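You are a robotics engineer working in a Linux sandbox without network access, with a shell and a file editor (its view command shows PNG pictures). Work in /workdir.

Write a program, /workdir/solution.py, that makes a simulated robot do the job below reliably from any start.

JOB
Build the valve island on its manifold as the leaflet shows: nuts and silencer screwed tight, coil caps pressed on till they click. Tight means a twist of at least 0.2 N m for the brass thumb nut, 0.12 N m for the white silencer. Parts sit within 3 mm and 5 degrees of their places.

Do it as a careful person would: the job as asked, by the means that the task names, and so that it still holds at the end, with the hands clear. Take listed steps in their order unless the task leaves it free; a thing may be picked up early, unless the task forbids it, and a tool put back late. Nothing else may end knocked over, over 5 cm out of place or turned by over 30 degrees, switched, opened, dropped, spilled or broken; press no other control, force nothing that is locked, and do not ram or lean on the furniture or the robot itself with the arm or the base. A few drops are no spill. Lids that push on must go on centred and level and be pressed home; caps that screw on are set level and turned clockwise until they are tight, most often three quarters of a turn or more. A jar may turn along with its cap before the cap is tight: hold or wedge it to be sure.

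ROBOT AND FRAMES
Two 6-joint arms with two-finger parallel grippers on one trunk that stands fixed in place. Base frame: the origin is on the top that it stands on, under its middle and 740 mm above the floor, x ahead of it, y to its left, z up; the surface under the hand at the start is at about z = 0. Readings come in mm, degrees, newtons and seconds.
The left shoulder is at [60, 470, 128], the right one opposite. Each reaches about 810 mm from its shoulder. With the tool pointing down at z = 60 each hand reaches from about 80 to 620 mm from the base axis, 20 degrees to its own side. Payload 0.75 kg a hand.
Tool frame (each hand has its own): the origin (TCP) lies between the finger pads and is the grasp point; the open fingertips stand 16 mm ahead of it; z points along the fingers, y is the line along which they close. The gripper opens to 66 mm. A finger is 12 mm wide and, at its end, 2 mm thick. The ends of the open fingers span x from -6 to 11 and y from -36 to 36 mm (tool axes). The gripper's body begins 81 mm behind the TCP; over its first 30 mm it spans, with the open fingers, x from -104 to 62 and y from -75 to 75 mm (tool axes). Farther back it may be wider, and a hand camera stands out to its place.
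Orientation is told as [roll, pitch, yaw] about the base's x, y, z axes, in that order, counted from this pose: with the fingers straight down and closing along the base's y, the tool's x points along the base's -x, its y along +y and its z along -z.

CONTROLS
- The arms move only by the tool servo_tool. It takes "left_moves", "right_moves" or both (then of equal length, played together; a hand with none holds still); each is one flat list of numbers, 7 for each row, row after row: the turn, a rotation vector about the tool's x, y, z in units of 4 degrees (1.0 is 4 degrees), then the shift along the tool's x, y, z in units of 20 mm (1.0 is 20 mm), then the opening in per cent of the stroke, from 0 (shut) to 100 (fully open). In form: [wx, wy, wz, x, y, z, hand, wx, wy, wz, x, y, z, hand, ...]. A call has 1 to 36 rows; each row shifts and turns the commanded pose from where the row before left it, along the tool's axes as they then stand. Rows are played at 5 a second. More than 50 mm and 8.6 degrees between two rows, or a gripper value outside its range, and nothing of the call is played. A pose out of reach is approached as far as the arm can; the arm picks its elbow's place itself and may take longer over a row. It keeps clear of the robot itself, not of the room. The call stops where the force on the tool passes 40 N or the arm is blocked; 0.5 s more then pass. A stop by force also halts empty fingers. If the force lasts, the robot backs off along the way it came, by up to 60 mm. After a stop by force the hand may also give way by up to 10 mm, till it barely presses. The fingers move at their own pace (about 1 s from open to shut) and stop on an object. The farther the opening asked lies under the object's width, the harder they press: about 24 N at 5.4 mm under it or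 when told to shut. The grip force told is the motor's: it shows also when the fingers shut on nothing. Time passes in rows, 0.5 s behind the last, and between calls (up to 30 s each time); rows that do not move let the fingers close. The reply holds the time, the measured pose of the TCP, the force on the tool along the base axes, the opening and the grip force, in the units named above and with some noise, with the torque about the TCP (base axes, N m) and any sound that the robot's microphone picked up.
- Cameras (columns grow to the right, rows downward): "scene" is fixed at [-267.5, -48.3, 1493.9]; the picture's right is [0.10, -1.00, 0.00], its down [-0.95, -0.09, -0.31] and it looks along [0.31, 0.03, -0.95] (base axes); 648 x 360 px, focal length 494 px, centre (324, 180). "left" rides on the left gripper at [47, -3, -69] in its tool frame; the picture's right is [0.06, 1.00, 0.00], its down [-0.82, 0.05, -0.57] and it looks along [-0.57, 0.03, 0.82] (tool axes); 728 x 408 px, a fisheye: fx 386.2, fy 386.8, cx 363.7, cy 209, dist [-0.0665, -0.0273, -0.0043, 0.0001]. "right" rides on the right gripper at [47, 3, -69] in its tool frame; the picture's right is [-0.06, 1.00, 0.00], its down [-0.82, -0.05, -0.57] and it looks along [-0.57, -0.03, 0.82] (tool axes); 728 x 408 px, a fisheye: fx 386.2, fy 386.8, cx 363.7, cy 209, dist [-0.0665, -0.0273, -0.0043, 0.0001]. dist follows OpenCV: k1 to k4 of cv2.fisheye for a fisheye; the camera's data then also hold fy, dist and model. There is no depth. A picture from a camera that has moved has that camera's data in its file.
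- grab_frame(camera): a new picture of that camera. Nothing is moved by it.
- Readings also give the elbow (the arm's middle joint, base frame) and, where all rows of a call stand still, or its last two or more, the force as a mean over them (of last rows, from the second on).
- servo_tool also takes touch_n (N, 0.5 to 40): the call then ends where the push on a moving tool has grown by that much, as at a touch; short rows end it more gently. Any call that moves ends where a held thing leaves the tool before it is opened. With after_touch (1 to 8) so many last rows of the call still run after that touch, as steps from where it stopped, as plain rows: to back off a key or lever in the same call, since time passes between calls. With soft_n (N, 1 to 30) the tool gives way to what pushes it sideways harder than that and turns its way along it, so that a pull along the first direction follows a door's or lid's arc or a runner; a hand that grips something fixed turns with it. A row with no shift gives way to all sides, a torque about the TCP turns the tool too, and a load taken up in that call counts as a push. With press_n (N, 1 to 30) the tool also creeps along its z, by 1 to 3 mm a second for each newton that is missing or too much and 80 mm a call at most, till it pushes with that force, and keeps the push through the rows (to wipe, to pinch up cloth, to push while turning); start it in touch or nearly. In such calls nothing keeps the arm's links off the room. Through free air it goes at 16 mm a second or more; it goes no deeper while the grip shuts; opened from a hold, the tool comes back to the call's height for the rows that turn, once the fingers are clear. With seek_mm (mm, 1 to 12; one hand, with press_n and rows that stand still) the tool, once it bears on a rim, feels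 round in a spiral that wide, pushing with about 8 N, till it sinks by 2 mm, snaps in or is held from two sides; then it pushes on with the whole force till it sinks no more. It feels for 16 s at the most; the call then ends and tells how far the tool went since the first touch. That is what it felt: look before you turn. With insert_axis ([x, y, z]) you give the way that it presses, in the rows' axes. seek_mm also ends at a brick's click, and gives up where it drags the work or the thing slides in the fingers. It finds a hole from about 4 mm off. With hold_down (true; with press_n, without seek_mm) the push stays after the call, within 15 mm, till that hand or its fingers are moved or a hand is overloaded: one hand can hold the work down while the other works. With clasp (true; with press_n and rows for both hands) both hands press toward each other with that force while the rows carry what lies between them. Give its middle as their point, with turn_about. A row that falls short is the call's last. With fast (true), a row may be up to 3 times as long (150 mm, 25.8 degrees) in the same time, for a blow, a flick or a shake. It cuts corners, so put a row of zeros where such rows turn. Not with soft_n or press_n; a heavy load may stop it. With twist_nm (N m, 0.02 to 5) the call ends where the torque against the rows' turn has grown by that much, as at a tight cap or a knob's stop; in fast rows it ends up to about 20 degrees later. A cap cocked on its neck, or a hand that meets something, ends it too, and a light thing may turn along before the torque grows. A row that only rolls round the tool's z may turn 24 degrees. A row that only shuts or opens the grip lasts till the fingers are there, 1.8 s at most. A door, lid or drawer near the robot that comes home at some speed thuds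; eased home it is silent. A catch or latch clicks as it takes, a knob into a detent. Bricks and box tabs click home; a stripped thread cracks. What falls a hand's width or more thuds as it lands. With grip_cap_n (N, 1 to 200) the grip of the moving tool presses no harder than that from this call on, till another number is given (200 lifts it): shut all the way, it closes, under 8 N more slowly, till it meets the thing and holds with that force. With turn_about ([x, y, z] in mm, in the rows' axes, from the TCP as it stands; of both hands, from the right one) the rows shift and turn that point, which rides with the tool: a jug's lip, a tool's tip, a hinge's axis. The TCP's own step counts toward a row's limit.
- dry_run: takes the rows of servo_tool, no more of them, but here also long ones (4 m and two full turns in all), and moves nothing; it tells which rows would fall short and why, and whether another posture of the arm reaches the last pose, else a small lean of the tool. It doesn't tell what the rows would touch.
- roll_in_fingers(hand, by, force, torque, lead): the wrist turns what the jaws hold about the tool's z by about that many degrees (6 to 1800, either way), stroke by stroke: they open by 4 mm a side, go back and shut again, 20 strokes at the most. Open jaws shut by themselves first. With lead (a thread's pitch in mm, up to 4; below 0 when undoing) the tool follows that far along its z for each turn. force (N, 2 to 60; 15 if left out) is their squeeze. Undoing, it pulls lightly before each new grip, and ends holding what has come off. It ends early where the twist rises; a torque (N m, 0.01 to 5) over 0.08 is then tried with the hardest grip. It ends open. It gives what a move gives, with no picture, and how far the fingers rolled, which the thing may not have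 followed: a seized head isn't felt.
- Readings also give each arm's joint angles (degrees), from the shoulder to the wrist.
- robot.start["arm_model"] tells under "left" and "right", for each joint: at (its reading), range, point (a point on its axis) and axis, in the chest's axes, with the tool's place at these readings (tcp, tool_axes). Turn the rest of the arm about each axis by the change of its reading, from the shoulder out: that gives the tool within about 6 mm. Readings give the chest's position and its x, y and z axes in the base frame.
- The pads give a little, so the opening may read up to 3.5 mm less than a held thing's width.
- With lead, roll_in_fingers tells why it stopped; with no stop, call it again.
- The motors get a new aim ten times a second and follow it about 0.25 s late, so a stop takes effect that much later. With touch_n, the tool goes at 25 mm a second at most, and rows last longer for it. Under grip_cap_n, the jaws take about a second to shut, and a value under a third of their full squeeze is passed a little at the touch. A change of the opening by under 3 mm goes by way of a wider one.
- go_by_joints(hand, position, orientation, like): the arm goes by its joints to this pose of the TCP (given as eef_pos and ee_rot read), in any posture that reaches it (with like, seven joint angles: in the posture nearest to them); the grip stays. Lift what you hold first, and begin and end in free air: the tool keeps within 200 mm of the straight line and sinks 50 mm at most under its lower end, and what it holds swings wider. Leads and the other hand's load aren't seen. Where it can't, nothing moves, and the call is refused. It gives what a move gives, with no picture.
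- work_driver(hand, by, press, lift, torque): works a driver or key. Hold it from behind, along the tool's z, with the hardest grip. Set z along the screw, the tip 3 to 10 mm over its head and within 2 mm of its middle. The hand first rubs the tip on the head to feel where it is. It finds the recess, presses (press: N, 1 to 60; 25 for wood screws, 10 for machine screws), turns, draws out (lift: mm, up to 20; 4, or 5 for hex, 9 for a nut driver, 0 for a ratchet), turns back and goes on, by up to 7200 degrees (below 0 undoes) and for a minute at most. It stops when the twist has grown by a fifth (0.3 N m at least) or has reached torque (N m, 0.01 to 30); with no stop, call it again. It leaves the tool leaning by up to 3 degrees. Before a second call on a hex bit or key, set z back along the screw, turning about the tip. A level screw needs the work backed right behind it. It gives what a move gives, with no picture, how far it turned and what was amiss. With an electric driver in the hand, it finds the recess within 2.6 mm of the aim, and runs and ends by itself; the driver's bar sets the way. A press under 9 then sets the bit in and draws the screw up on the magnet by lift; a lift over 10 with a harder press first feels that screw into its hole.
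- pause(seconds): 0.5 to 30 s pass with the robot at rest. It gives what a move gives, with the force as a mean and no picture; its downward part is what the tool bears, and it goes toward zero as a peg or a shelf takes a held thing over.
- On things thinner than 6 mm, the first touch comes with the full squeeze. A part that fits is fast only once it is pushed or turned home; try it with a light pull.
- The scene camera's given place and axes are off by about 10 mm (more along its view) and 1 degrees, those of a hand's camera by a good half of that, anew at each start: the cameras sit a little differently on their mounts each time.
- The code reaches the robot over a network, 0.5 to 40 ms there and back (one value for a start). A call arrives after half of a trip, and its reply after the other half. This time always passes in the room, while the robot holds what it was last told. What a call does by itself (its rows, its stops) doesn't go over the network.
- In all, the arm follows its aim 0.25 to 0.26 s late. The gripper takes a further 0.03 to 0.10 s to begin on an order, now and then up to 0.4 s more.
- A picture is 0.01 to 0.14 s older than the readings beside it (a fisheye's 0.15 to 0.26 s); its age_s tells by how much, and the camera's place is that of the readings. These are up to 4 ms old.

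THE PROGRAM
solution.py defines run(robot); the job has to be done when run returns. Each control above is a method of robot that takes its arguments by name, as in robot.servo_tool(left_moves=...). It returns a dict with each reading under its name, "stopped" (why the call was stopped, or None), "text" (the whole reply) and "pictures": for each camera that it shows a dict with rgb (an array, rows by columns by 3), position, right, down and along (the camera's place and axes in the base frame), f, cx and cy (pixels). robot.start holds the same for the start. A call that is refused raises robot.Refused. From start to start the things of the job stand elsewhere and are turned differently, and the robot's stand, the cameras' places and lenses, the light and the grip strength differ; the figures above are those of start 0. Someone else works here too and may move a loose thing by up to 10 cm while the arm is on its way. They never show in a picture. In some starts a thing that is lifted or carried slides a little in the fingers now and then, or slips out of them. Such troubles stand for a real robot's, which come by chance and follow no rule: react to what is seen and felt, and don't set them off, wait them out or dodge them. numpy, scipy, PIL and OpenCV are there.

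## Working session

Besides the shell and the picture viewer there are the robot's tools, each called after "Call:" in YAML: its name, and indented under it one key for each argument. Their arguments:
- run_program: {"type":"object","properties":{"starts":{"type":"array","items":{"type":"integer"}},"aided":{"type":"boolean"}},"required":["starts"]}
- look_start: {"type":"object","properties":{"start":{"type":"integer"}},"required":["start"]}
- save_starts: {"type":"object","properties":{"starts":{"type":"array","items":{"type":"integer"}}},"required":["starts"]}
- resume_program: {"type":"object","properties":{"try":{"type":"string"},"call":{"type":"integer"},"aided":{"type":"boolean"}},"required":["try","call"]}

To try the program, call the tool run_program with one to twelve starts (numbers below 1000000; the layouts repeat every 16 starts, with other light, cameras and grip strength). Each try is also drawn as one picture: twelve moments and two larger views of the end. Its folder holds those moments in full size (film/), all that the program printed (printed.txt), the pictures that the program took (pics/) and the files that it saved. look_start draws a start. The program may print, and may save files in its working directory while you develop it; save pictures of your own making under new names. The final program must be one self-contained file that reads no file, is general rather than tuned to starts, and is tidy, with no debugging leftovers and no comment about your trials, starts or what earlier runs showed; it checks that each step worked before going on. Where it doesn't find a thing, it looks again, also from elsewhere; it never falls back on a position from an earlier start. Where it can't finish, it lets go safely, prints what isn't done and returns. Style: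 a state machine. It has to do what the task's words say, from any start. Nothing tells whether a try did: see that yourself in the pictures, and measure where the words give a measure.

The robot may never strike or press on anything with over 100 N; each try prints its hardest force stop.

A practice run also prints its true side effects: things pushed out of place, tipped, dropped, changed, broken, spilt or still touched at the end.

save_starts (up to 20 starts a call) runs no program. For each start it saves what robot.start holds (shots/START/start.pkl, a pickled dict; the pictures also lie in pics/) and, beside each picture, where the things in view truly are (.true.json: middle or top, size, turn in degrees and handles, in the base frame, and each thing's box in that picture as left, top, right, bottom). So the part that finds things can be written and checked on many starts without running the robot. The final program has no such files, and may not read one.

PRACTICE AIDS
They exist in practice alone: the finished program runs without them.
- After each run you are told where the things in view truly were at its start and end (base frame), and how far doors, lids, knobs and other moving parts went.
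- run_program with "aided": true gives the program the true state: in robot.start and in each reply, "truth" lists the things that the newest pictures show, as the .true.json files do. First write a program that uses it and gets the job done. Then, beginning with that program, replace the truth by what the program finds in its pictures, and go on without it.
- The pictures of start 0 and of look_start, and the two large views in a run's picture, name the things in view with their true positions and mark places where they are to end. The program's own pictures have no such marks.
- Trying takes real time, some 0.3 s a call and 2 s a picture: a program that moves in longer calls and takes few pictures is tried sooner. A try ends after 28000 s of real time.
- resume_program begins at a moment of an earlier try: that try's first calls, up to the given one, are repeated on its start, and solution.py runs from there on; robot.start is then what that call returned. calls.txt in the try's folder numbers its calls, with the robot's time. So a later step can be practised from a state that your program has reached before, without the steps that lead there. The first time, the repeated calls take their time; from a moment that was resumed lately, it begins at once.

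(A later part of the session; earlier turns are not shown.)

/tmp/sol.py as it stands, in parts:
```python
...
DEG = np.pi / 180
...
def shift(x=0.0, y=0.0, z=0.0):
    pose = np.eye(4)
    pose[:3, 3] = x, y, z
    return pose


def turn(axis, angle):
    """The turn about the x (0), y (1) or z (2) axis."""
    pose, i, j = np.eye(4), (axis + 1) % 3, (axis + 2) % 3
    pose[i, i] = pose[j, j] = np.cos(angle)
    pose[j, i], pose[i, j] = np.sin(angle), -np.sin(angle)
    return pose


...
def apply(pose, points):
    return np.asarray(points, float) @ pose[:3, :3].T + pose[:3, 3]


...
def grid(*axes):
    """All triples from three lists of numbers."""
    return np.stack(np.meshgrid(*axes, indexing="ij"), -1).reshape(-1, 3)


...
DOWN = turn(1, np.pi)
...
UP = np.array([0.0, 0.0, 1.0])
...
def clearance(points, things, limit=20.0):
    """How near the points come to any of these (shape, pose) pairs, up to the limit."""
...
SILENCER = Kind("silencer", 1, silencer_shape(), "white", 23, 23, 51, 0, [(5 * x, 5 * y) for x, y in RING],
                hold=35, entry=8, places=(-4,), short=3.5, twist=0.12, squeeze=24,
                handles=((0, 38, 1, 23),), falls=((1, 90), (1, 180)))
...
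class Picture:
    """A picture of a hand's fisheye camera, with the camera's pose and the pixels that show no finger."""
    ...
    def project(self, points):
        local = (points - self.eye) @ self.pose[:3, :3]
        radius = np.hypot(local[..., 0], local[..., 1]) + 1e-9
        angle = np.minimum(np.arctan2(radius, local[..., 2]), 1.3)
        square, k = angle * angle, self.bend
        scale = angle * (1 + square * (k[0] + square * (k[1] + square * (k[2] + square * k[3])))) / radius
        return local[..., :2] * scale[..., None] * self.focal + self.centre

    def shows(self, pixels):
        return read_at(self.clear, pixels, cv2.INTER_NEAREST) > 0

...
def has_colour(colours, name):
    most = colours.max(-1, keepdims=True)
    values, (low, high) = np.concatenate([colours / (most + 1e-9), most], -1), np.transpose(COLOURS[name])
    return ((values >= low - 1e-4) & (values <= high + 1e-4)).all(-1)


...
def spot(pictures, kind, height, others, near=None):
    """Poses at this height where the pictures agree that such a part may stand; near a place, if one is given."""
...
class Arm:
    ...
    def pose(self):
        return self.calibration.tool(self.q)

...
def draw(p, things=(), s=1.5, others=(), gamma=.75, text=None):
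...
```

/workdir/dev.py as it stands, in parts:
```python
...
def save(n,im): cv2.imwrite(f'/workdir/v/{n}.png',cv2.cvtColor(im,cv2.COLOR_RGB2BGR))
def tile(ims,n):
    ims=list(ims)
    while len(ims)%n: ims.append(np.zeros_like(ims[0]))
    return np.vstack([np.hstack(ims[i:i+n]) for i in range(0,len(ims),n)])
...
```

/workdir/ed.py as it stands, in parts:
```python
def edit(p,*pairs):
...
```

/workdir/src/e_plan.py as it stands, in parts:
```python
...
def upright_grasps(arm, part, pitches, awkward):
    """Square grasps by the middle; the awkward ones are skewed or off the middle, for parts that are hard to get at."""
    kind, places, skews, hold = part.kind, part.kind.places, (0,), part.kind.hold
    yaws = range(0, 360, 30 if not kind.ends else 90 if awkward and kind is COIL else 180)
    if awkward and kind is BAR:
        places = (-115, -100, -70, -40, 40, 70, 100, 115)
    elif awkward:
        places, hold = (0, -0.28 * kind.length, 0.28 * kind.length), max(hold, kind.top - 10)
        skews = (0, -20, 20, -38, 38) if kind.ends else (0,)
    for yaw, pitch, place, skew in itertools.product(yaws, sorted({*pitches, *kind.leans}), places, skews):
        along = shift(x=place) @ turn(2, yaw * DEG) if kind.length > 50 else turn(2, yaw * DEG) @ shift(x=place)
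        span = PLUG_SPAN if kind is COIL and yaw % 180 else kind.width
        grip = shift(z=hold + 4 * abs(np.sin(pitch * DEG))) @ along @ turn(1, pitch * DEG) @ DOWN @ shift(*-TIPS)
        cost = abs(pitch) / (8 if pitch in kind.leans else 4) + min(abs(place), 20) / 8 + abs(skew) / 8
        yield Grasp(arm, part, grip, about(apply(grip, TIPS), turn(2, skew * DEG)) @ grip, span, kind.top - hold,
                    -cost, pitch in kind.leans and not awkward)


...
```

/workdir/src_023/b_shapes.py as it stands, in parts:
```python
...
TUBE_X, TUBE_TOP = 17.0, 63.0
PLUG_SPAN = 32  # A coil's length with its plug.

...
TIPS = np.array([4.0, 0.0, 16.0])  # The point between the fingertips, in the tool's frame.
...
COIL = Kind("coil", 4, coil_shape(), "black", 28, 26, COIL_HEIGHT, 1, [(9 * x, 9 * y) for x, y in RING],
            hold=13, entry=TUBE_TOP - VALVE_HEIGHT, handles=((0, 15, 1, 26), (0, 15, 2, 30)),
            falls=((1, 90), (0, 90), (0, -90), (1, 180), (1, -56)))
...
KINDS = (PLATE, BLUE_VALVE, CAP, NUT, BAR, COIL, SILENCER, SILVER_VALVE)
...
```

View /workdir/v/a.png

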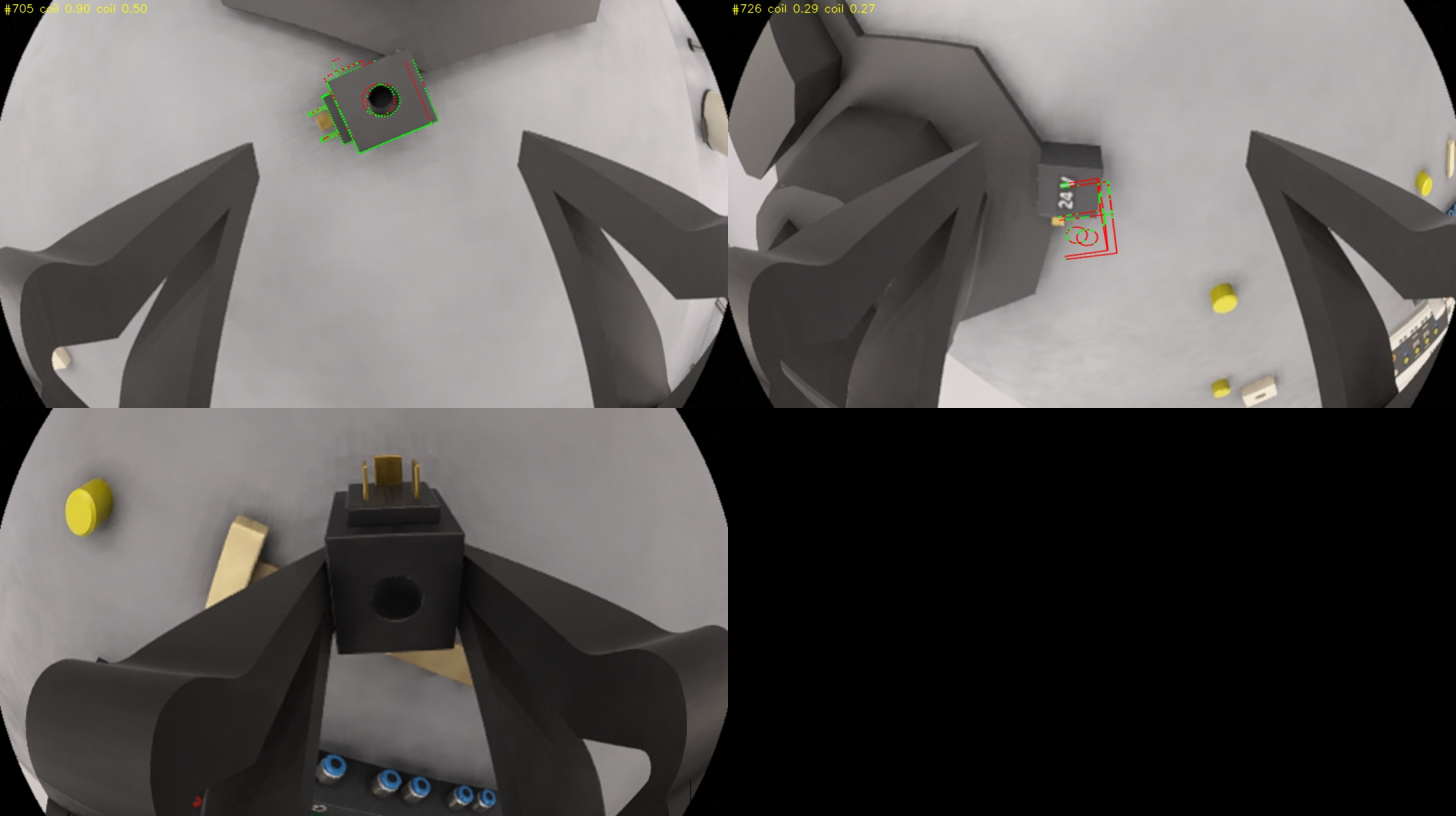

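```bash
cd /workdir && python3 - <<'E'
from ed import edit
edit('b_shapes.py',("PLUG_SPAN = 32  # A coil's length with its plug.","PLUG_SPAN, PIN_TOP = 30, 24.0  # A coil's length with its plug, and a height just over the plug's pins."))
edit('e_plan.py',("""        span = PLUG_SPAN if kind is COIL and yaw % 180 else kind.width
        grip = shift(z=hold + 4 * abs(np.sin(pitch * DEG))) @ along @ turn(1, pitch * DEG) @ DOWN @ shift(*-TIPS)
""","""        span, height = (PLUG_SPAN, PIN_TOP) if kind is COIL and yaw % 180 else (kind.width, hold)
        grip = shift(z=height + 4 * abs(np.sin(pitch * DEG))) @ along @ turn(1, pitch * DEG) @ DOWN @ shift(*-TIPS)
"""),("span, kind.top - hold,\n","span, kind.top - height,\n"))
E
cat > drops.py <<'E'
import glob,pickle,os
from dev import *
import e_plan as m
from e_plan import *
FILES=sorted(glob.glob('/workdir/runs/02[2-4]_start*/drop*.pkl'))
TN={'seal plate':'green seal plate','coil':'black coil','coil cap':'yellow coil cap','brass nut':'brass thumb nut','silencer':'white silencer'}
class D: pass
def load(i):
    f=FILES[i]; r=pickle.load(open(f,'rb')); d=D(); d.name=f.split('/')[-2]+'/'+f[-8:-4]
    K={k.name:k for k in KINDS}; d.kind=K[r['kind']]; d.pose=r['pose']; d.base=r['base']
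    d.P=[Picture(a,pose,mount,w,g) for a,pose,mount,w,g in r['shots']]
    d.fixed=[(getattr(m,n),T) for n,T in r['fixed']]; d.parts=[(K[n],T,mo) for n,T,mo in r['parts']]
    d.things=d.fixed+[(k.shape,T) for k,T,_ in d.parts]; d.truth=r['truth']; return d
def top(p,c,z,w,h,s):
    v,u=np.mgrid[:h,:w]; X=np.stack([c[0]-(v-h/2)/s,c[1]-(u-w/2)/s,np.full(u.shape,z)],-1); uv=p.project(X).astype(np.float32)
    im=cv2.remap(p.rgb,uv[...,0],uv[...,1],cv2.INTER_CUBIC); return (255*(im/255.)**.8).astype(np.uint8)
E
python3 - <<'E'
import sys; sys.path.insert(0,'/workdir')
from drops import *
print(len(FILES)); d=load(10); print(str(d.truth)[:900])
for i in range(len(FILES)):
    d=load(i); print(i,d.name,d.kind.name,d.pose[:3,3].round(),len(d.P),end=' | ')
E
cat dev.py
```

```text
66
[{'name': 'green seal plate', 'centre': [395.0, 309.0, 13.0], 'size': [26.0, 70.0, 3.0], 'yaw': -85.0, 'tilt': 18, 'foot_top_z': [0.0, 25.0]}, {'name': 'blue valve', 'centre': [174.0, 102.0, 32.0], 'size': [26.0, 70.0, 63.0], 'yaw': -72.0, 'tilt': 0, 'foot_top_z': [0.0, 63.0]}, {'name': 'black coil', 'centre': [536.0, -526.0, 15.0], 'size': [26.0, 39.0, 30.0], 'yaw': -20.0, 'tilt': 0, 'foot_top_z': [0.0, 30.0]}, {'name': 'green seal plate', 'centre': [315.0, 154.0, 2.0], 'size': [26.0, 70.0, 3.0], 'yaw': -48.0, 'tilt': 0, 'foot_top_z': [0.0, 3.0]}, {'name': 'silver valve', 'centre': [340.0, 240.0, 32.0], 'size': [26.0, 70.0, 63.0], 'yaw': 146.0, 'tilt': 0, 'foot_top_z': [0.0, 63.0]}, {'name': 'black coil', 'centre': [500.0, -390.0, 15.0], 'size': [26.0, 39.0, 30.0], 'yaw': 58.0, 'tilt': 0, 'foot_top_z': [0.0, 30.0]}, {'name': 'green seal plate', 'centre': [418.0, 117.0, 5.0], 'size': [26
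0 022_start24/0210 seal plate [ 27. 298.   0.] 4 | 1 022_start24/0238 seal plate [-187.   66.    0.] 4 | 2 023_start24/0164 seal plate [ 62. 224.   0.] 4 | 3 023_start24/0199 seal plate [-2. 71. 56.] 4 | 4 023_start39/0253 seal plate [-14. -63.   0.] 4 | 5 024_start24/0128 seal plate [ 63. 225.   0.] 4 | 6 024_start24/0163 seal plate [-2. 71. 55.] 4 | 7 024_start24/0190 seal plate [ 27. 139.   0.] 4 | 8 024_start24/0217 seal plate [ 27. 295.   0.] 4 | 9 024_start24/0244 seal plate [-92. 165.   0.] 4 | 10 024_start24/0272 seal plate [ 10. 320.   0.] 4 | 11 024_start24/0299 blue valve [-147.  137.    0.] 4 | 12 024_start24/0326 blue valve [-33.  86.   0.] 4 | 13 024_start24/0352 silver valve [-26. 293.   0.] 4 | 14 024_start24/0380 silver valve [-18. 178.   0.] 4 | 15 024_start24/0407 silver valve [-61. 318.   0.] 4 | 16 024_start24/0434 silver valve [-127.  198.    0.] 4 | 17 024_start24/0461 blue valve [-153.  290.    0.] 4 | 18 024_start24/0488 blue valve [-150.  306.    0.] 4 | 19 024_start24/0529 clamp bar [-68.  10.   0.] 6 | 20 024_start24/0587 brass nut [ 38. 127.   0.] 4 | 21 024_start24/0625 brass nut [ -21. -118.   96.] 4 | 22 024_start24/0652 silencer [ -87. -264.    0.] 4 | 23 024_start24/0680 coil [-184.  -65.    0.] 4 | 24 024_start24/0707 coil [-171.   48.    0.] 4 | 25 024_start24/0734 coil [ 105. -276.    0.] 4 | 26 024_start24/0762 coil [  71. -170.    0.] 4 | 27 024_start24/0791 coil [ 112. -297.    0.] 4 | 28 024_start24/0819 coil [ 114. -306.    0.] 4 | 29 024_start24/0869 coil [ 17. -73. 111.] 4 | 30 024_start24/0896 coil cap [  95. -143.    0.] 4 | 31 024_start24/0924 coil cap [ 45. -10.   0.] 4 | 32 024_start24/0953 coil cap [24. 14.  0.] 4 | 33 024_start24/0987 coil cap [ 16.  24. 113.] 4 | 34 024_start24/1031 coil cap [ 39. -93.   0.] 4 | 35 024_start24/1058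 coil cap [ 62. -29.   0.] 4 | 36 024_start24/1086 coil cap [-123. -276.    0.] 4 | 37 024_start26/0539 brass nut [ -25. -128.    0.] 4 | 38 024_start26/0568 silencer [  29. -138.    0.] 4 | 39 024_start26/0664 coil [ 18. -42.   0.] 4 | 40 024_start26/0780 coil [ -26. -216.    0.] 4 | 41 024_start26/0819 coil cap [ 18.  73. 111.] 4 | 42 024_start26/0849 coil cap [ 0. 17.  0.] 4 | 43 024_start26/0877 coil cap [ 18. -62.   0.] 4 | 44 024_start26/0914 coil cap [ 17. -75. 111.] 4 | 45 024_start39/0181 seal plate [  2. -26.  55.] 4 | 46 024_start39/0233 seal plate [-13. -62.   0.] 4 | 47 024_start39/0334 silver valve [-16. -15.   0.] 4 | 48 024_start39/0370 blue valve [  1. -72.  59.] 4 | 49 024_start39/0554 clamp bar [-34.   2.   0.] 6 | 50 024_start39/0585 brass nut [-37. 105.   0.] 4 | 51 024_start39/0619 brass nut [-287.  -76.    0.] 4 | 52 024_start39/0654 brass nut [-170.   32.    0.] 4 | 53 024_start39/0706 silencer [  24. -126.    0.] 4 | 54 024_start39/0733 coil [  95. -195.    0.] 4 | 55 024_start39/0761 coil [-152. -105.    0.] 4 | 56 024_start39/0789 coil [ -4. -26.   0.] 4 | 57 024_start39/0818 coil [  5. -54.   0.] 4 | 58 024_start39/0846 coil [ 47. -48.   0.] 4 | 59 024_start39/0875 coil [ -35. -296.    0.] 4 | 60 024_start39/0903 coil [  -1. -166.    0.] 4 | 61 024_start39/0930 coil cap [  47. -132.    0.] 4 | 62 024_start39/0957 coil cap [-46. -43.   0.] 4 | 63 024_start39/1081 coil cap [ 20.  26. 101.] 4 | 64 024_start39/1117 coil cap [ 18. -25. 109.] 4 | 65 024_start39/1152 coil cap [ 18. -70. 112.] 4 | import sys; sys.path.insert(0,'/workdir/src')
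import pickle, time, numpy as np, cv2
np.set_printoptions(precision=2,suppress=True,linewidth=200)
def save(n,im): cv2.imwrite(f'/workdir/v/{n}.png',cv2.cvtColor(im,cv2.COLOR_RGB2BGR))
def tile(ims,n):
    ims=list(ims)
    while len(ims)%n: ims.append(np.zeros_like(ims[0]))
    return np.vstack([np.hstack(ims[i:i+n]) for i in range(0,len(ims),n)])
def pics(run,note=None,h=None):
    return [e for e in pickle.load(open(f'/workdir/runs/{run}/log.pkl','rb')) if e['tag']=='pic' and (note is None or e['note']==note) and (h is None or e['h']==h)]
def draw(p,things=(),s=1,others=(),mask=False,gamma=.75,text=None):
    im=(255*(p.rgb/255.)**gamma).astype(np.uint8)
    if mask: im[p.clear==0]=im[p.clear==0]*.6+np.array([90,0,90])
    im=cv2.resize(im,None,fx=s,fy=s,interpolation=cv2.INTER_CUBIC)
    for sh,T in things:
        _,uv,n,t=p.edges(sh,T,others)
        if not len(uv): continue
        d,w=p.nearest_edges(uv,n,t,2)
        for u,g in zip(uv,(abs(d)<1)&(w>0)): cv2.circle(im,tuple(np.round(((u+.5)*s-.5)*16).astype(int).tolist()),10,(0,255,0) if g else (255,0,0),-1,cv2.LINE_AA,4)
    if text: cv2.putText(im,text,(5,18),0,.55,(255,255,0),1,cv2.LINE_AA)
    return im
def dv(T):
    from a_geometry import to_vector
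    v=to_vector(T); v[:3]*=180/np.pi; return v
def refine(build,g,groups,free=None,reaches=(3,2,2,2),doubt=None,prior=1.):
    """groups: list of dict(views=[picture], pose=, others=, doubt=); shared parameters g"""
    from c_vision import apply,inverse,from_vector,to_vector,spread
    g=dict(g); free=list(free or g); m=len(free); g0=dict(g)
    for G in groups: G.setdefault('about',G['pose'])
    for R in reaches:
        S0=build(g); SS=[[build({**g,k:g[k]+e}) for e in(1e-3,-1e-3)] for k in free]; D=[]
        for G in groups:
            rows=[]; T=G['pose']
            for p in G['views']:
                P,uv,n,t=p.edges(S0,T,G.get('others',()))
                if len(P)<5: continue
                d,w=p.nearest_edges(uv,n,t,R); pu=np.stack([((p.project(P+.01*a)-uv)*n).sum(1)/.01 for a in T[:3,:3].T],1); K=[]
                for S in SS:
                    k=np.zeros(len(P))
                    for s,e in zip(S,(1e-3,-1e-3)):
                        u2=p.edges(s,T,G.get('others',()))[1]
                        if u2.shape==uv.shape and np.abs(u2-uv).max()<.1: k=((u2-uv)*n).sum(1)/e; break
                    K.append(k)
                rows.append(np.c_[np.cross(apply(inverse(T),P),pu),pu,np.array(K).T,d,w])
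            if rows: D.append([G,np.concatenate(rows),np.zeros(6)])
        y=np.zeros(m)
        for s in np.maximum(R/np.arange(2,6),.5):
            A=np.eye(m)/prior**2*.1; b=np.zeros(m); Z=[]
            for G,r,x in D:
                J,K,d,w=r[:,:6],r[:,6:-2],r[:,-2],r[:,-1]; W=np.diag(1/G.get('doubt',spread(5,30))**2); x0=to_vector(inverse(G['about'])@G['pose'])
                ww=w/(1+((d-J@x-K@y)/s)**2)**2/(2*s)**2; Hi=np.linalg.inv(J.T@(J*ww[:,None])+W); B=J.T@(K*ww[:,None]); a=J.T@(ww*d)-W@x0
                A+=K.T@(K*ww[:,None])-B.T@Hi@B; b+=K.T@(ww*d)-B.T@Hi@a; Z.append((Hi,B,a))
            y=np.linalg.solve(A,b)
            for dd,(Hi,B,a) in zip(D,Z): dd[2]=Hi@(a-B@y)
        for k,dy in zip(free,y): g[k]+=dy
        for G,r,x in D: G['pose']=G['pose']@from_vector(x); G['support']=((np.abs(r[:,-2]-r[:,:6]@x-r[:,6:-2]@y)<1)*np.minimum(2*r[:,-1],1)).mean()
    print({k:(round(float(g[k]),2),round(float(s),2)) for k,s in zip(free,np.sqrt(np.diag(np.linalg.inv(A))))},np.mean([G['support'] for G,_,_ in D]).round(3))
    return g
```

```bash
cd /workdir && cat >> drops.py <<'E'
def truth_of(d):
    name=TN.get(d.kind.name,d.kind.name); out=[]
    for t in d.truth or []:
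        if t['name']==name:
            c=apply(d.base,t['centre'])
            if all(np.hypot(*(c[:2]-T[:2,3]))>14 or k is not d.kind for k,T,_ in d.parts): out.append((np.hypot(*(c[:2]-d.pose[:2,3])),c,t))
    return min(out,key=lambda o:o[0]) if out else None
E
python3 - <<'E'
import sys; sys.path.insert(0,'/workdir')
from drops import *
for i in range(len(FILES)):
    d=load(i); t=truth_of(d)
    print(i,d.kind.name,d.pose[:3,3].round(),'->',*( (f'd{t[0]:.0f}',t[1].round(),'tilt',t[2]['tilt'],t[2]['foot_top_z']) if t else ('-',)))
E
```

```text
0 seal plate [ 27. 298.   0.] -> d66 [ 73. 345.  17.] tilt 0 [14.0, 17.0]
1 seal plate [-187.   66.    0.] -> d40 [-154.   88.    3.] tilt 0 [0.0, 3.0]
2 seal plate [ 62. 224.   0.] -> d15 [ 74. 233.  16.] tilt 0 [14.0, 17.0]
3 seal plate [-2. 71. 56.] -> d36 [23. 97. 34.] tilt 0 [32.0, 35.0]
4 seal plate [-14. -63.   0.] -> d84 [-86. -19.  17.] tilt 28 [0.0, 35.0]
5 seal plate [ 63. 225.   0.] -> d14 [ 74. 232.  15.] tilt 0 [14.0, 17.0]
6 seal plate [-2. 71. 55.] -> d44 [ 17. 111.  44.] tilt 90 [32.0, 58.0]
7 seal plate [ 27. 139.   0.] -> d30 [ 17. 111.  44.] tilt 90 [32.0, 58.0]
8 seal plate [ 27. 295.   0.] -> d67 [ 72. 345.  15.] tilt 0 [14.0, 17.0]
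9 seal plate [-92. 165.   0.] -> d71 [-42. 215.   1.] tilt 0 [0.0, 3.0]
10 seal plate [ 10. 320.   0.] -> d58 [ 37. 371.  12.] tilt 18 [0.0, 25.0]
11 blue valve [-147.  137.    0.] -> d9 [-151.  144.   31.] tilt 0 [0.0, 63.0]
12 blue valve [-33.  86.   0.] -> d42 [-68. 111.  40.] tilt 17 [0.0, 82.0]
13 silver valve [-26. 293.   0.] -> d13 [-16. 301.  31.] tilt 0 [0.0, 63.0]
14 silver valve [-18. 178.   0.] -> d57 [  3. 231.  32.] tilt 9 [0.0, 67.0]
15 silver valve [-61. 318.   0.] -> d24 [-48. 338.  31.] tilt 0 [0.0, 63.0]
16 silver valve [-127.  198.    0.] -> d49 [-96. 236.  31.] tilt 0 [0.0, 63.0]
17 blue valve [-153.  290.    0.] -> d75 [-131.  363.   31.] tilt 0 [0.0, 63.0]
18 blue valve [-150.  306.    0.] -> d56 [-125.  356.   31.] tilt 0 [0.0, 63.0]
19 clamp bar [-68.  10.   0.] -> d45 [-113.   10.   12.] tilt 0 [8.0, 16.0]
20 brass nut [ 38. 127.   0.] -> -
21 brass nut [ -21. -118.   96.] -> -
22 silencer [ -87. -264.    0.] -> -
23 coil [-184.  -65.    0.] -> d9 [-191.  -72.   15.] tilt 0 [0.0, 30.0]
24 coil [-171.   48.    0.] -> d35 [-179.   14.   15.] tilt 0 [0.0, 30.0]
25 coil [ 105. -276.    0.] -> d52 [ 119. -326.   15.] tilt 0 [0.0, 30.0]
26 coil [  71. -170.    0.] -> d32 [  86. -198.   13.] tilt 90 [0.0, 26.0]
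27 coil [ 112. -297.    0.] -> d70 [ 122. -367.   15.] tilt 0 [0.0, 30.0]
28 coil [ 114. -306.    0.] -> d62 [ 122. -368.   15.] tilt 0 [0.0, 30.0]
29 coil [ 17. -73. 111.] -> d100 [-1. 25. 52.] tilt 90 [32.0, 71.0]
30 coil cap [  95. -143.    0.] -> d8 [  93. -150.    7.] tilt 0 [0.0, 14.0]
31 coil cap [ 45. -10.   0.] -> d65 [ 65. -72.   7.] tilt 0 [0.0, 14.0]
32 coil cap [24. 14.  0.] -> d63 [ 62. -36.   7.] tilt 0 [0.0, 14.0]
33 coil cap [ 16.  24. 113.] -> d10 [ 6. 24. 39.] tilt 0 [32.0, 46.0]
34 coil cap [ 39. -93.   0.] -> d62 [ 62. -36.   7.] tilt 0 [0.0, 14.0]
35 coil cap [ 62. -29.   0.] -> d7 [ 62. -36.   7.] tilt 0 [0.0, 14.0]
36 coil cap [-123. -276.    0.] -> d288 [ 127. -132.    9.] tilt 85 [-4.0, 22.0]
37 brass nut [ -25. -128.    0.] -> -
38 silencer [  29. -138.    0.] -> -
39 coil [ 18. -42.   0.] -> d71 [  18. -113.   49.] tilt 0 [32.0, 62.0]
40 coil [ -26. -216.    0.] -> d32 [   2. -231.   22.] tilt 90 [0.0, 39.0]
41 coil cap [ 18.  73. 111.] -> d28 [32. 49. 41.] tilt 90 [30.0, 53.0]
42 coil cap [ 0. 17.  0.] -> d46 [35. 47. 43.] tilt 90 [30.0, 53.0]
43 coil cap [ 18. -62.   0.] -> d69 [  43. -127.   44.] tilt 90 [29.0, 54.0]
44 coil cap [ 17. -75. 111.] -> d23 [  8. -95.  64.] tilt 152 [50.0, 75.0]
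45 seal plate [  2. -26.  55.] -> d18 [ -9. -12.  41.] tilt 38 [32.0, 51.0]
46 seal plate [-13. -62.   0.] -> d55 [-8. -8. 39.] tilt 29 [32.0, 47.0]
47 silver valve [-16. -15.   0.] -> d132 [-129.   55.   28.] tilt 90 [16.0, 42.0]
48 blue valve [  1. -72.  59.] -> d51 [-12. -22.  44.] tilt 90 [32.0, 58.0]
49 clamp bar [-34.   2.   0.] -> d77 [-111.    5.   30.] tilt 12 [0.0, 62.0]
50 brass nut [-37. 105.   0.] -> -
51 brass nut [-287.  -76.    0.] -> -
52 brass nut [-170.   32.    0.] -> d137 [-53. 102.  14.] tilt 90 [-4.0, 30.0]
53 silencer [  24. -126.    0.] -> -
54 coil [  95. -195.    0.] -> d48 [ 140. -179.   14.] tilt 0 [0.0, 30.0]
55 coil [-152. -105.    0.] -> d45 [-109. -120.   14.] tilt 0 [0.0, 30.0]
56 coil [ -4. -26.   0.] -> d69 [-28. -91.  46.] tilt 0 [32.0, 62.0]
57 coil [  5. -54.   0.] -> d50 [-33. -86.  46.] tilt 0 [32.0, 62.0]
58 coil [ 47. -48.   0.] -> d13 [ 59. -52.  14.] tilt 180 [0.0, 30.0]
59 coil [ -35. -296.    0.] -> d9 [ -37. -287.   14.] tilt 0 [0.0, 30.0]
60 coil [  -1. -166.    0.] -> d28 [ -16. -189.   14.] tilt 0 [0.0, 30.0]
61 coil cap [  47. -132.    0.] -> d12 [  58. -128.    8.] tilt 87 [-4.0, 22.0]
62 coil cap [-46. -43.   0.] -> d63 [-99. -77.   6.] tilt 0 [0.0, 14.0]
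63 coil cap [ 20.  26. 101.] -> d98 [-78.  33.  34.] tilt 89 [20.0, 47.0]
64 coil cap [ 18. -25. 109.] -> d110 [  58. -128.    8.] tilt 87 [-4.0, 22.0]
65 coil cap [ 18. -70. 112.] -> d70 [  58. -128.    8.] tilt 87 [-4.0, 22.0]
```

```bash
cd /workdir && cat > t40.py <<'E'
import sys
from drops import *
ims=[]
for i in map(int,sys.argv[1:]):
    d=load(i); t=truth_of(d); c=t[1] if t and t[0]<140 else np.r_[d.pose[:2,3],20]
    P=sorted(d.P,key=lambda p:-(p.shows(p.project(c+grid([-15,0,15],[-15,0,15],[0]))).mean()/np.linalg.norm(p.eye-c)))
    r=60 if t and t[0]<140 else 100
    for p in P[:1]:
        im=top(p,c,c[2],240,240,120/r); cv2.putText(im,f'{i} {d.kind.name}',(3,14),0,.5,(255,0,0),1,cv2.LINE_AA); ims.append(im)
save('a',tile(ims,6))
E
python3 t40.py 4 6 10 12 14 19 20 21 22 26 29 36 37 38 39 40 41 42 43 44 45 46 47 48 49 50 51 52 53 56 58 61 62 63 64 65
```

```text
(no output)
```

View /workdir/v/a.png

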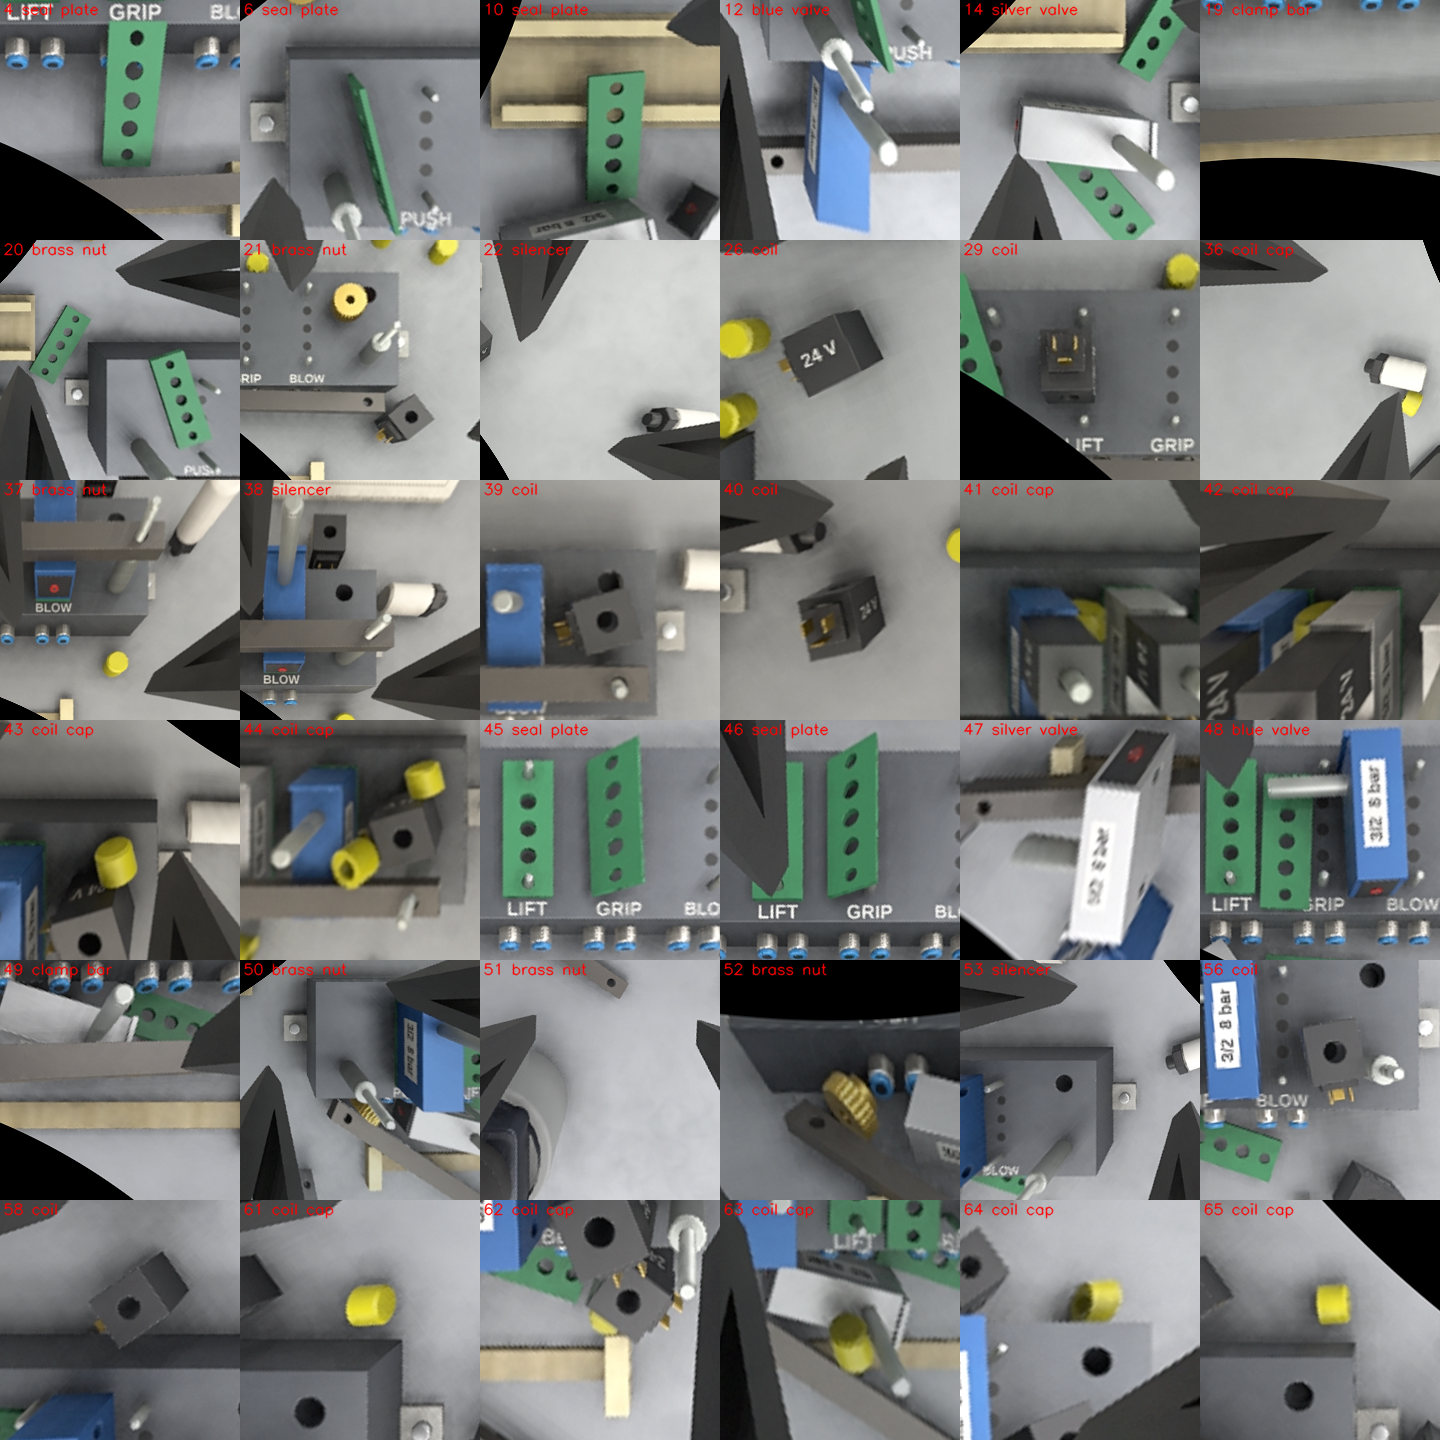

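```bash
cd /workdir && cat > t41.py <<'E'
import sys
from drops import *
ims=[]
for i in map(int,sys.argv[1:]):
    d=load(i)
    for p in d.P[:4]:
        im=draw(p,[],1); c=p.smooth/p.grey; M=has_colour(c,d.kind.colour)&(p.clear>0); im[M]=im[M]*.55+np.array([110,0,110])*1.0
        im=cv2.resize(im,None,fx=.55,fy=.55,interpolation=cv2.INTER_AREA); cv2.putText(im,f'{i} {d.kind.name}',(3,14),0,.5,(255,255,0),1,cv2.LINE_AA); ims.append(im)
save('a',tile(ims,4))
E
python3 t41.py 22 38 21 29 47 14
```

```text
(no output)
```

View /workdir/v/a.png

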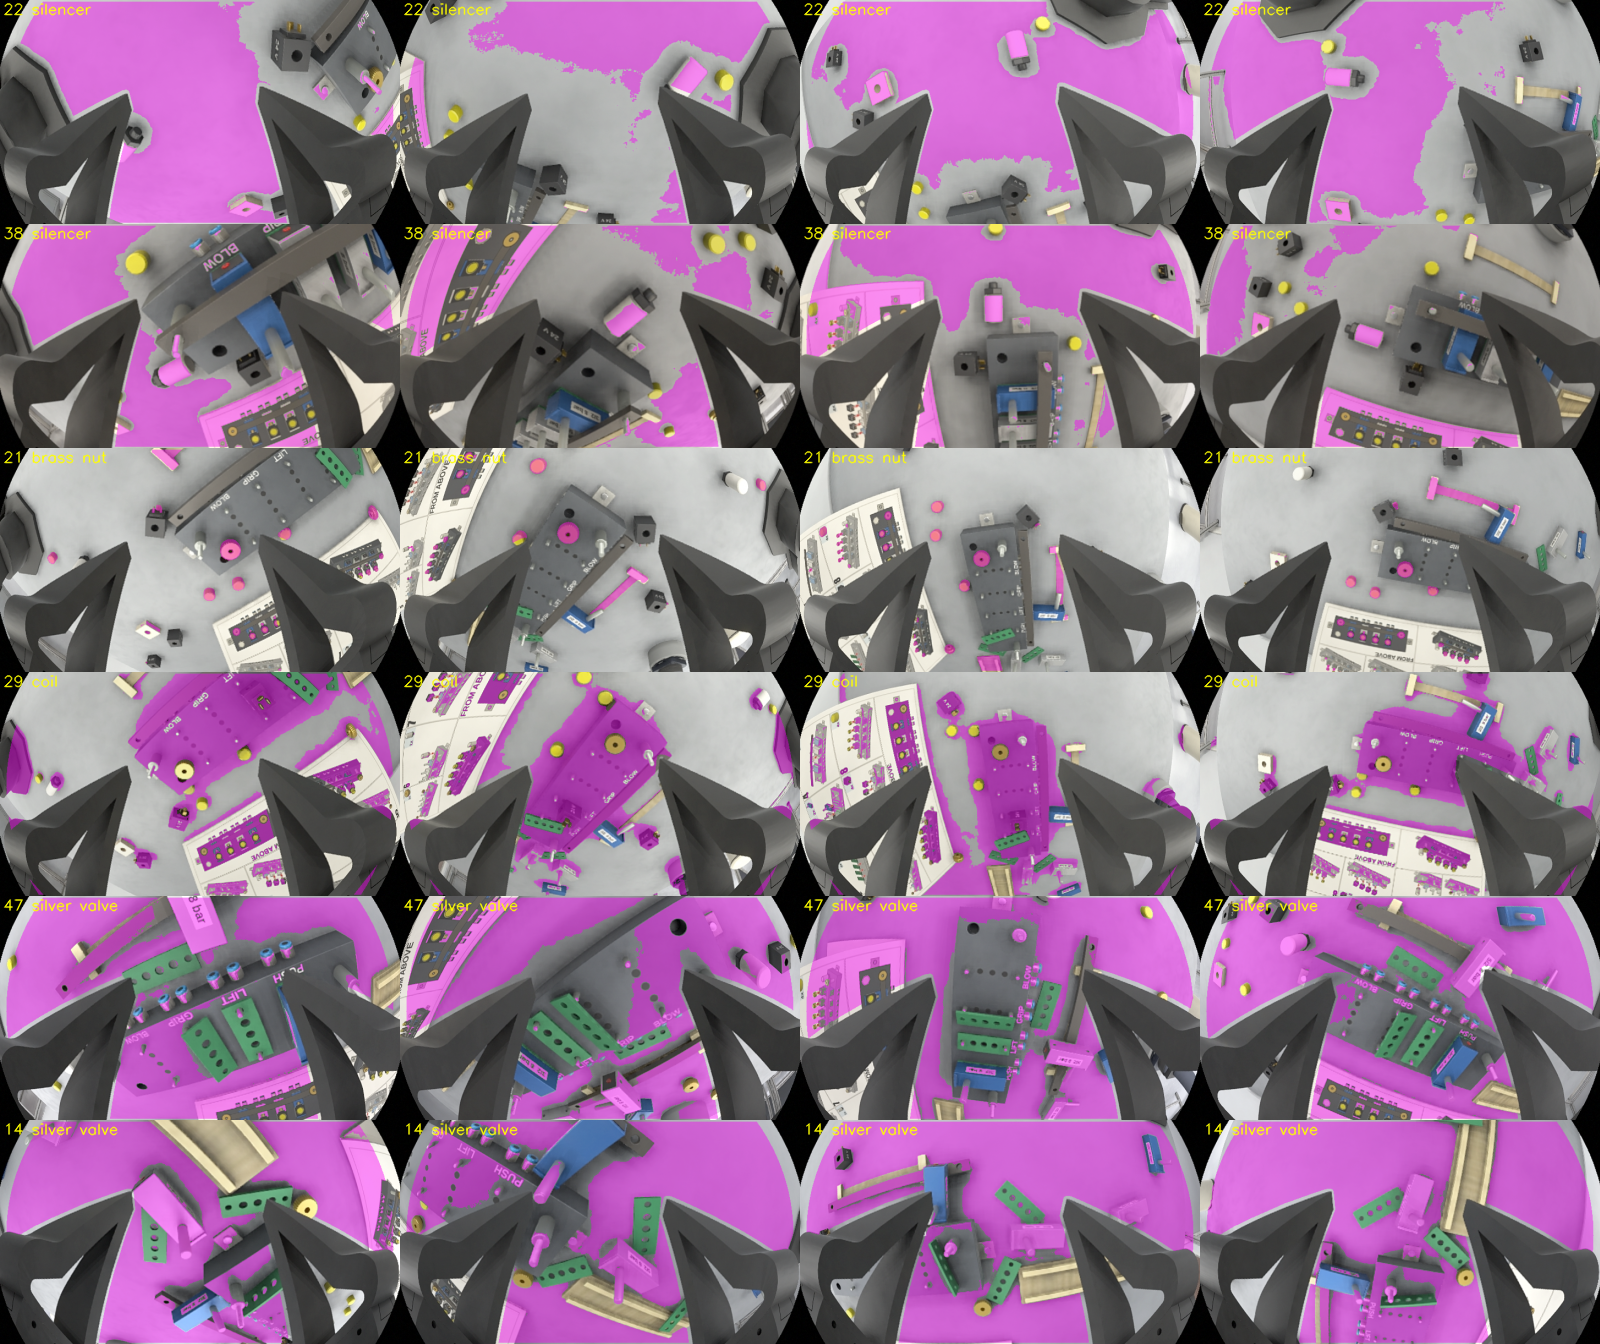

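```bash
cd /workdir && cat > t42.py <<'E'
import sys,dataclasses
from drops import *
for i in map(int,sys.argv[1:]):
    d=load(i); t=truth_of(d); k=d.kind; t0=time.time()
    if k is SILENCER: k=dataclasses.replace(k,length=34,ends=2)
    S=sorted([(s,T[:3,3]+k.top*UP) for z in range(8,96,10) for s,T in spot(d.P,k,z-k.top,d.things,d.pose[:3,3]) if clearance(apply(T,[(k.top-3)*UP]),d.things)>3],key=lambda s:-s[0])
    U=[]
    for s,p in S:
        if all(np.hypot(*(p-q)[:2])>15 for _,q in U): U.append((s,p))
    r=next((j for j,(s,p) in enumerate(U) if t and np.hypot(*(p-t[1])[:2])<16),None)
    print(i,k.name,t[1].round() if t else '',t[2]['tilt'] if t else '','rank',r,*[f'{s:.2f}{p.round()}' for s,p in U[:3]],f'{U[r][0]:.2f}{U[r][1].round()}' if r and r>2 else '',f'{time.time()-t0:.0f}s',flush=True)
E
(timeout 500 python3 t42.py 4 6 10 12 14 21 22 26 29 37 38 39 40 41 > /tmp/a.txt &) ; timeout 500 python3 t42.py 43 44 45 47 48 50 52 53 56 58 61 62 63 64 > /tmp/b.txt; sleep 5; cat /tmp/a.txt /tmp/b.txt
```

```text
4 seal plate [-86. -19.  17.] 28 rank 1 0.45[ 5. 16. 48.] 0.44[-73. -23.  28.] 0.40[ -7. -26.  48.]  3s
6 seal plate [ 17. 111.  44.] 90 rank None 0.16[ -1. 106.  48.]  2s
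10 seal plate [ 37. 371.  12.] 18 rank 0 0.48[ 29. 367.  18.] 0.41[ 41. 175.  18.] 0.37[ 44. 382.  48.]  2s
12 blue valve [-68. 111.  40.] 17 rank 1 0.44[-85. 106.  38.] 0.31[-67. 121.  58.] 0.27[-61. 103.   8.]  2s
14 silver valve [  3. 231.  32.] 9 rank 2 0.44[ 20. 223.  88.] 0.44[-13. 223.  28.] 0.38[  2. 226.  48.]  2s
21 brass nut   rank None 0.59[  15. -102.   48.] 0.31[ 57. -42.  28.] 0.22[ 51. -56.  48.]  2s
22 silencer   rank None 0.50[-137. -344.   28.] 0.37[  47. -118.   68.] 0.32[  39. -354.   58.]  4s
26 coil [  86. -198.   13.] 90 rank 4 0.55[ -45. -122.   78.] 0.53[ -59. -136.   58.] 0.51[-103. -266.   48.] 0.41[  89. -196.   28.] 3s
29 coil [-1. 25. 52.] 90 rank 6 0.54[  75. -260.   78.] 0.53[-163.   10.   18.] 0.43[175.  28.  58.] 0.35[-9. 32. 48.] 4s
37 brass nut   rank None 0.56[-205. -162.   18.] 0.52[-189. -164.   28.] 0.32[  -1. -314.   28.]  3s
38 silencer   rank None 0.59[  35. -180.   18.] 0.27[ 131. -108.   28.] 0.27[ 131. -126.   28.]  6s
39 coil [  18. -113.   49.] 0 rank 2 0.59[ 5.  0. 58.] 0.54[  3. -48.  48.] 0.53[  11. -102.   68.]  4s
40 coil [   2. -231.   22.] 90 rank 2 0.48[  25. -270.   88.] 0.44[  -1. -136.   68.] 0.44[  -1. -228.    8.]  4s
41 coil cap [32. 49. 41.] 90 rank 4 0.47[15. 46. 58.] 0.15[167.  90.  78.] 0.15[-101.  -12.   88.] 0.13[37. 64. 78.] 2s
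43 coil cap [  43. -127.   44.] 90 rank 0 0.55[  33. -124.   48.] 0.49[-89.   0.   8.] 0.44[  49. -128.   68.]  3s
44 coil cap [  8. -95.  64.] 152 rank 0 0.69[ -3. -92.  68.] 0.51[-89.  -4.   8.] 0.49[  33. -124.   48.]  2s
45 seal plate [ -9. -12.  41.] 38 rank 0 0.42[  2. -17.  48.] 0.41[-1. 22. 48.] 0.34[-4. 61. 48.]  2s
47 silver valve [-129.   55.   28.] 90 rank 1 0.66[-115.   25.   48.] 0.49[-139.   43.   28.] 0.41[134.  88.  48.]  2s
48 blue valve [-12. -22.  44.] 90 rank None 0.43[ -1. -50.  58.] 0.39[-10.  67.  68.] 0.35[ 2. 40. 88.]  2s
50 brass nut   rank None 0.52[-59.  98.   8.] 0.43[ 35. 198.  78.] 0.29[ 29. 218.  88.]  2s
52 brass nut [-53. 102.  14.] 90 rank 0 0.53[-59. 100.   8.] 0.52[-233.   34.    8.] 0.44[-73.  94.  28.]  2s
53 silencer   rank None 0.53[  47. -230.   18.] 0.32[113.  44.  48.] 0.29[123.  30.  28.]  4s
56 coil [-28. -91.  46.] 0 rank 6 0.46[-69.  38.  78.] 0.42[-53.  70.  38.] 0.41[-53.  28.  38.] 0.39[-15. -94.  88.] 5s
58 coil [ 59. -52.  14.] 180 rank 14 0.60[ -91. -104.   18.] 0.58[-91. -60.  88.] 0.54[-93. -80.  58.] 0.40[ 67. -58.  28.] 4s
61 coil cap [  58. -128.    8.] 87 rank 0 0.57[  67. -134.    8.] 0.39[   7. -316.   58.] 0.32[   7. -298.   78.]  2s
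62 coil cap [-99. -77.   6.] 0 rank 2 0.56[  67. -134.    8.] 0.40[  47. -126.   58.] 0.38[-91. -82.   8.]  2s
63 coil cap [-78.  33.  34.] 89 rank 0 0.53[-87.  26.  28.] 0.52[  67. -136.    8.] 0.42[-113.   20.   18.]  2s
64 coil cap [  58. -128.    8.] 87 rank 0 0.48[  67. -134.    8.] 0.47[-173.   10.   58.] 0.43[-149.    0.   78.]  2s
```

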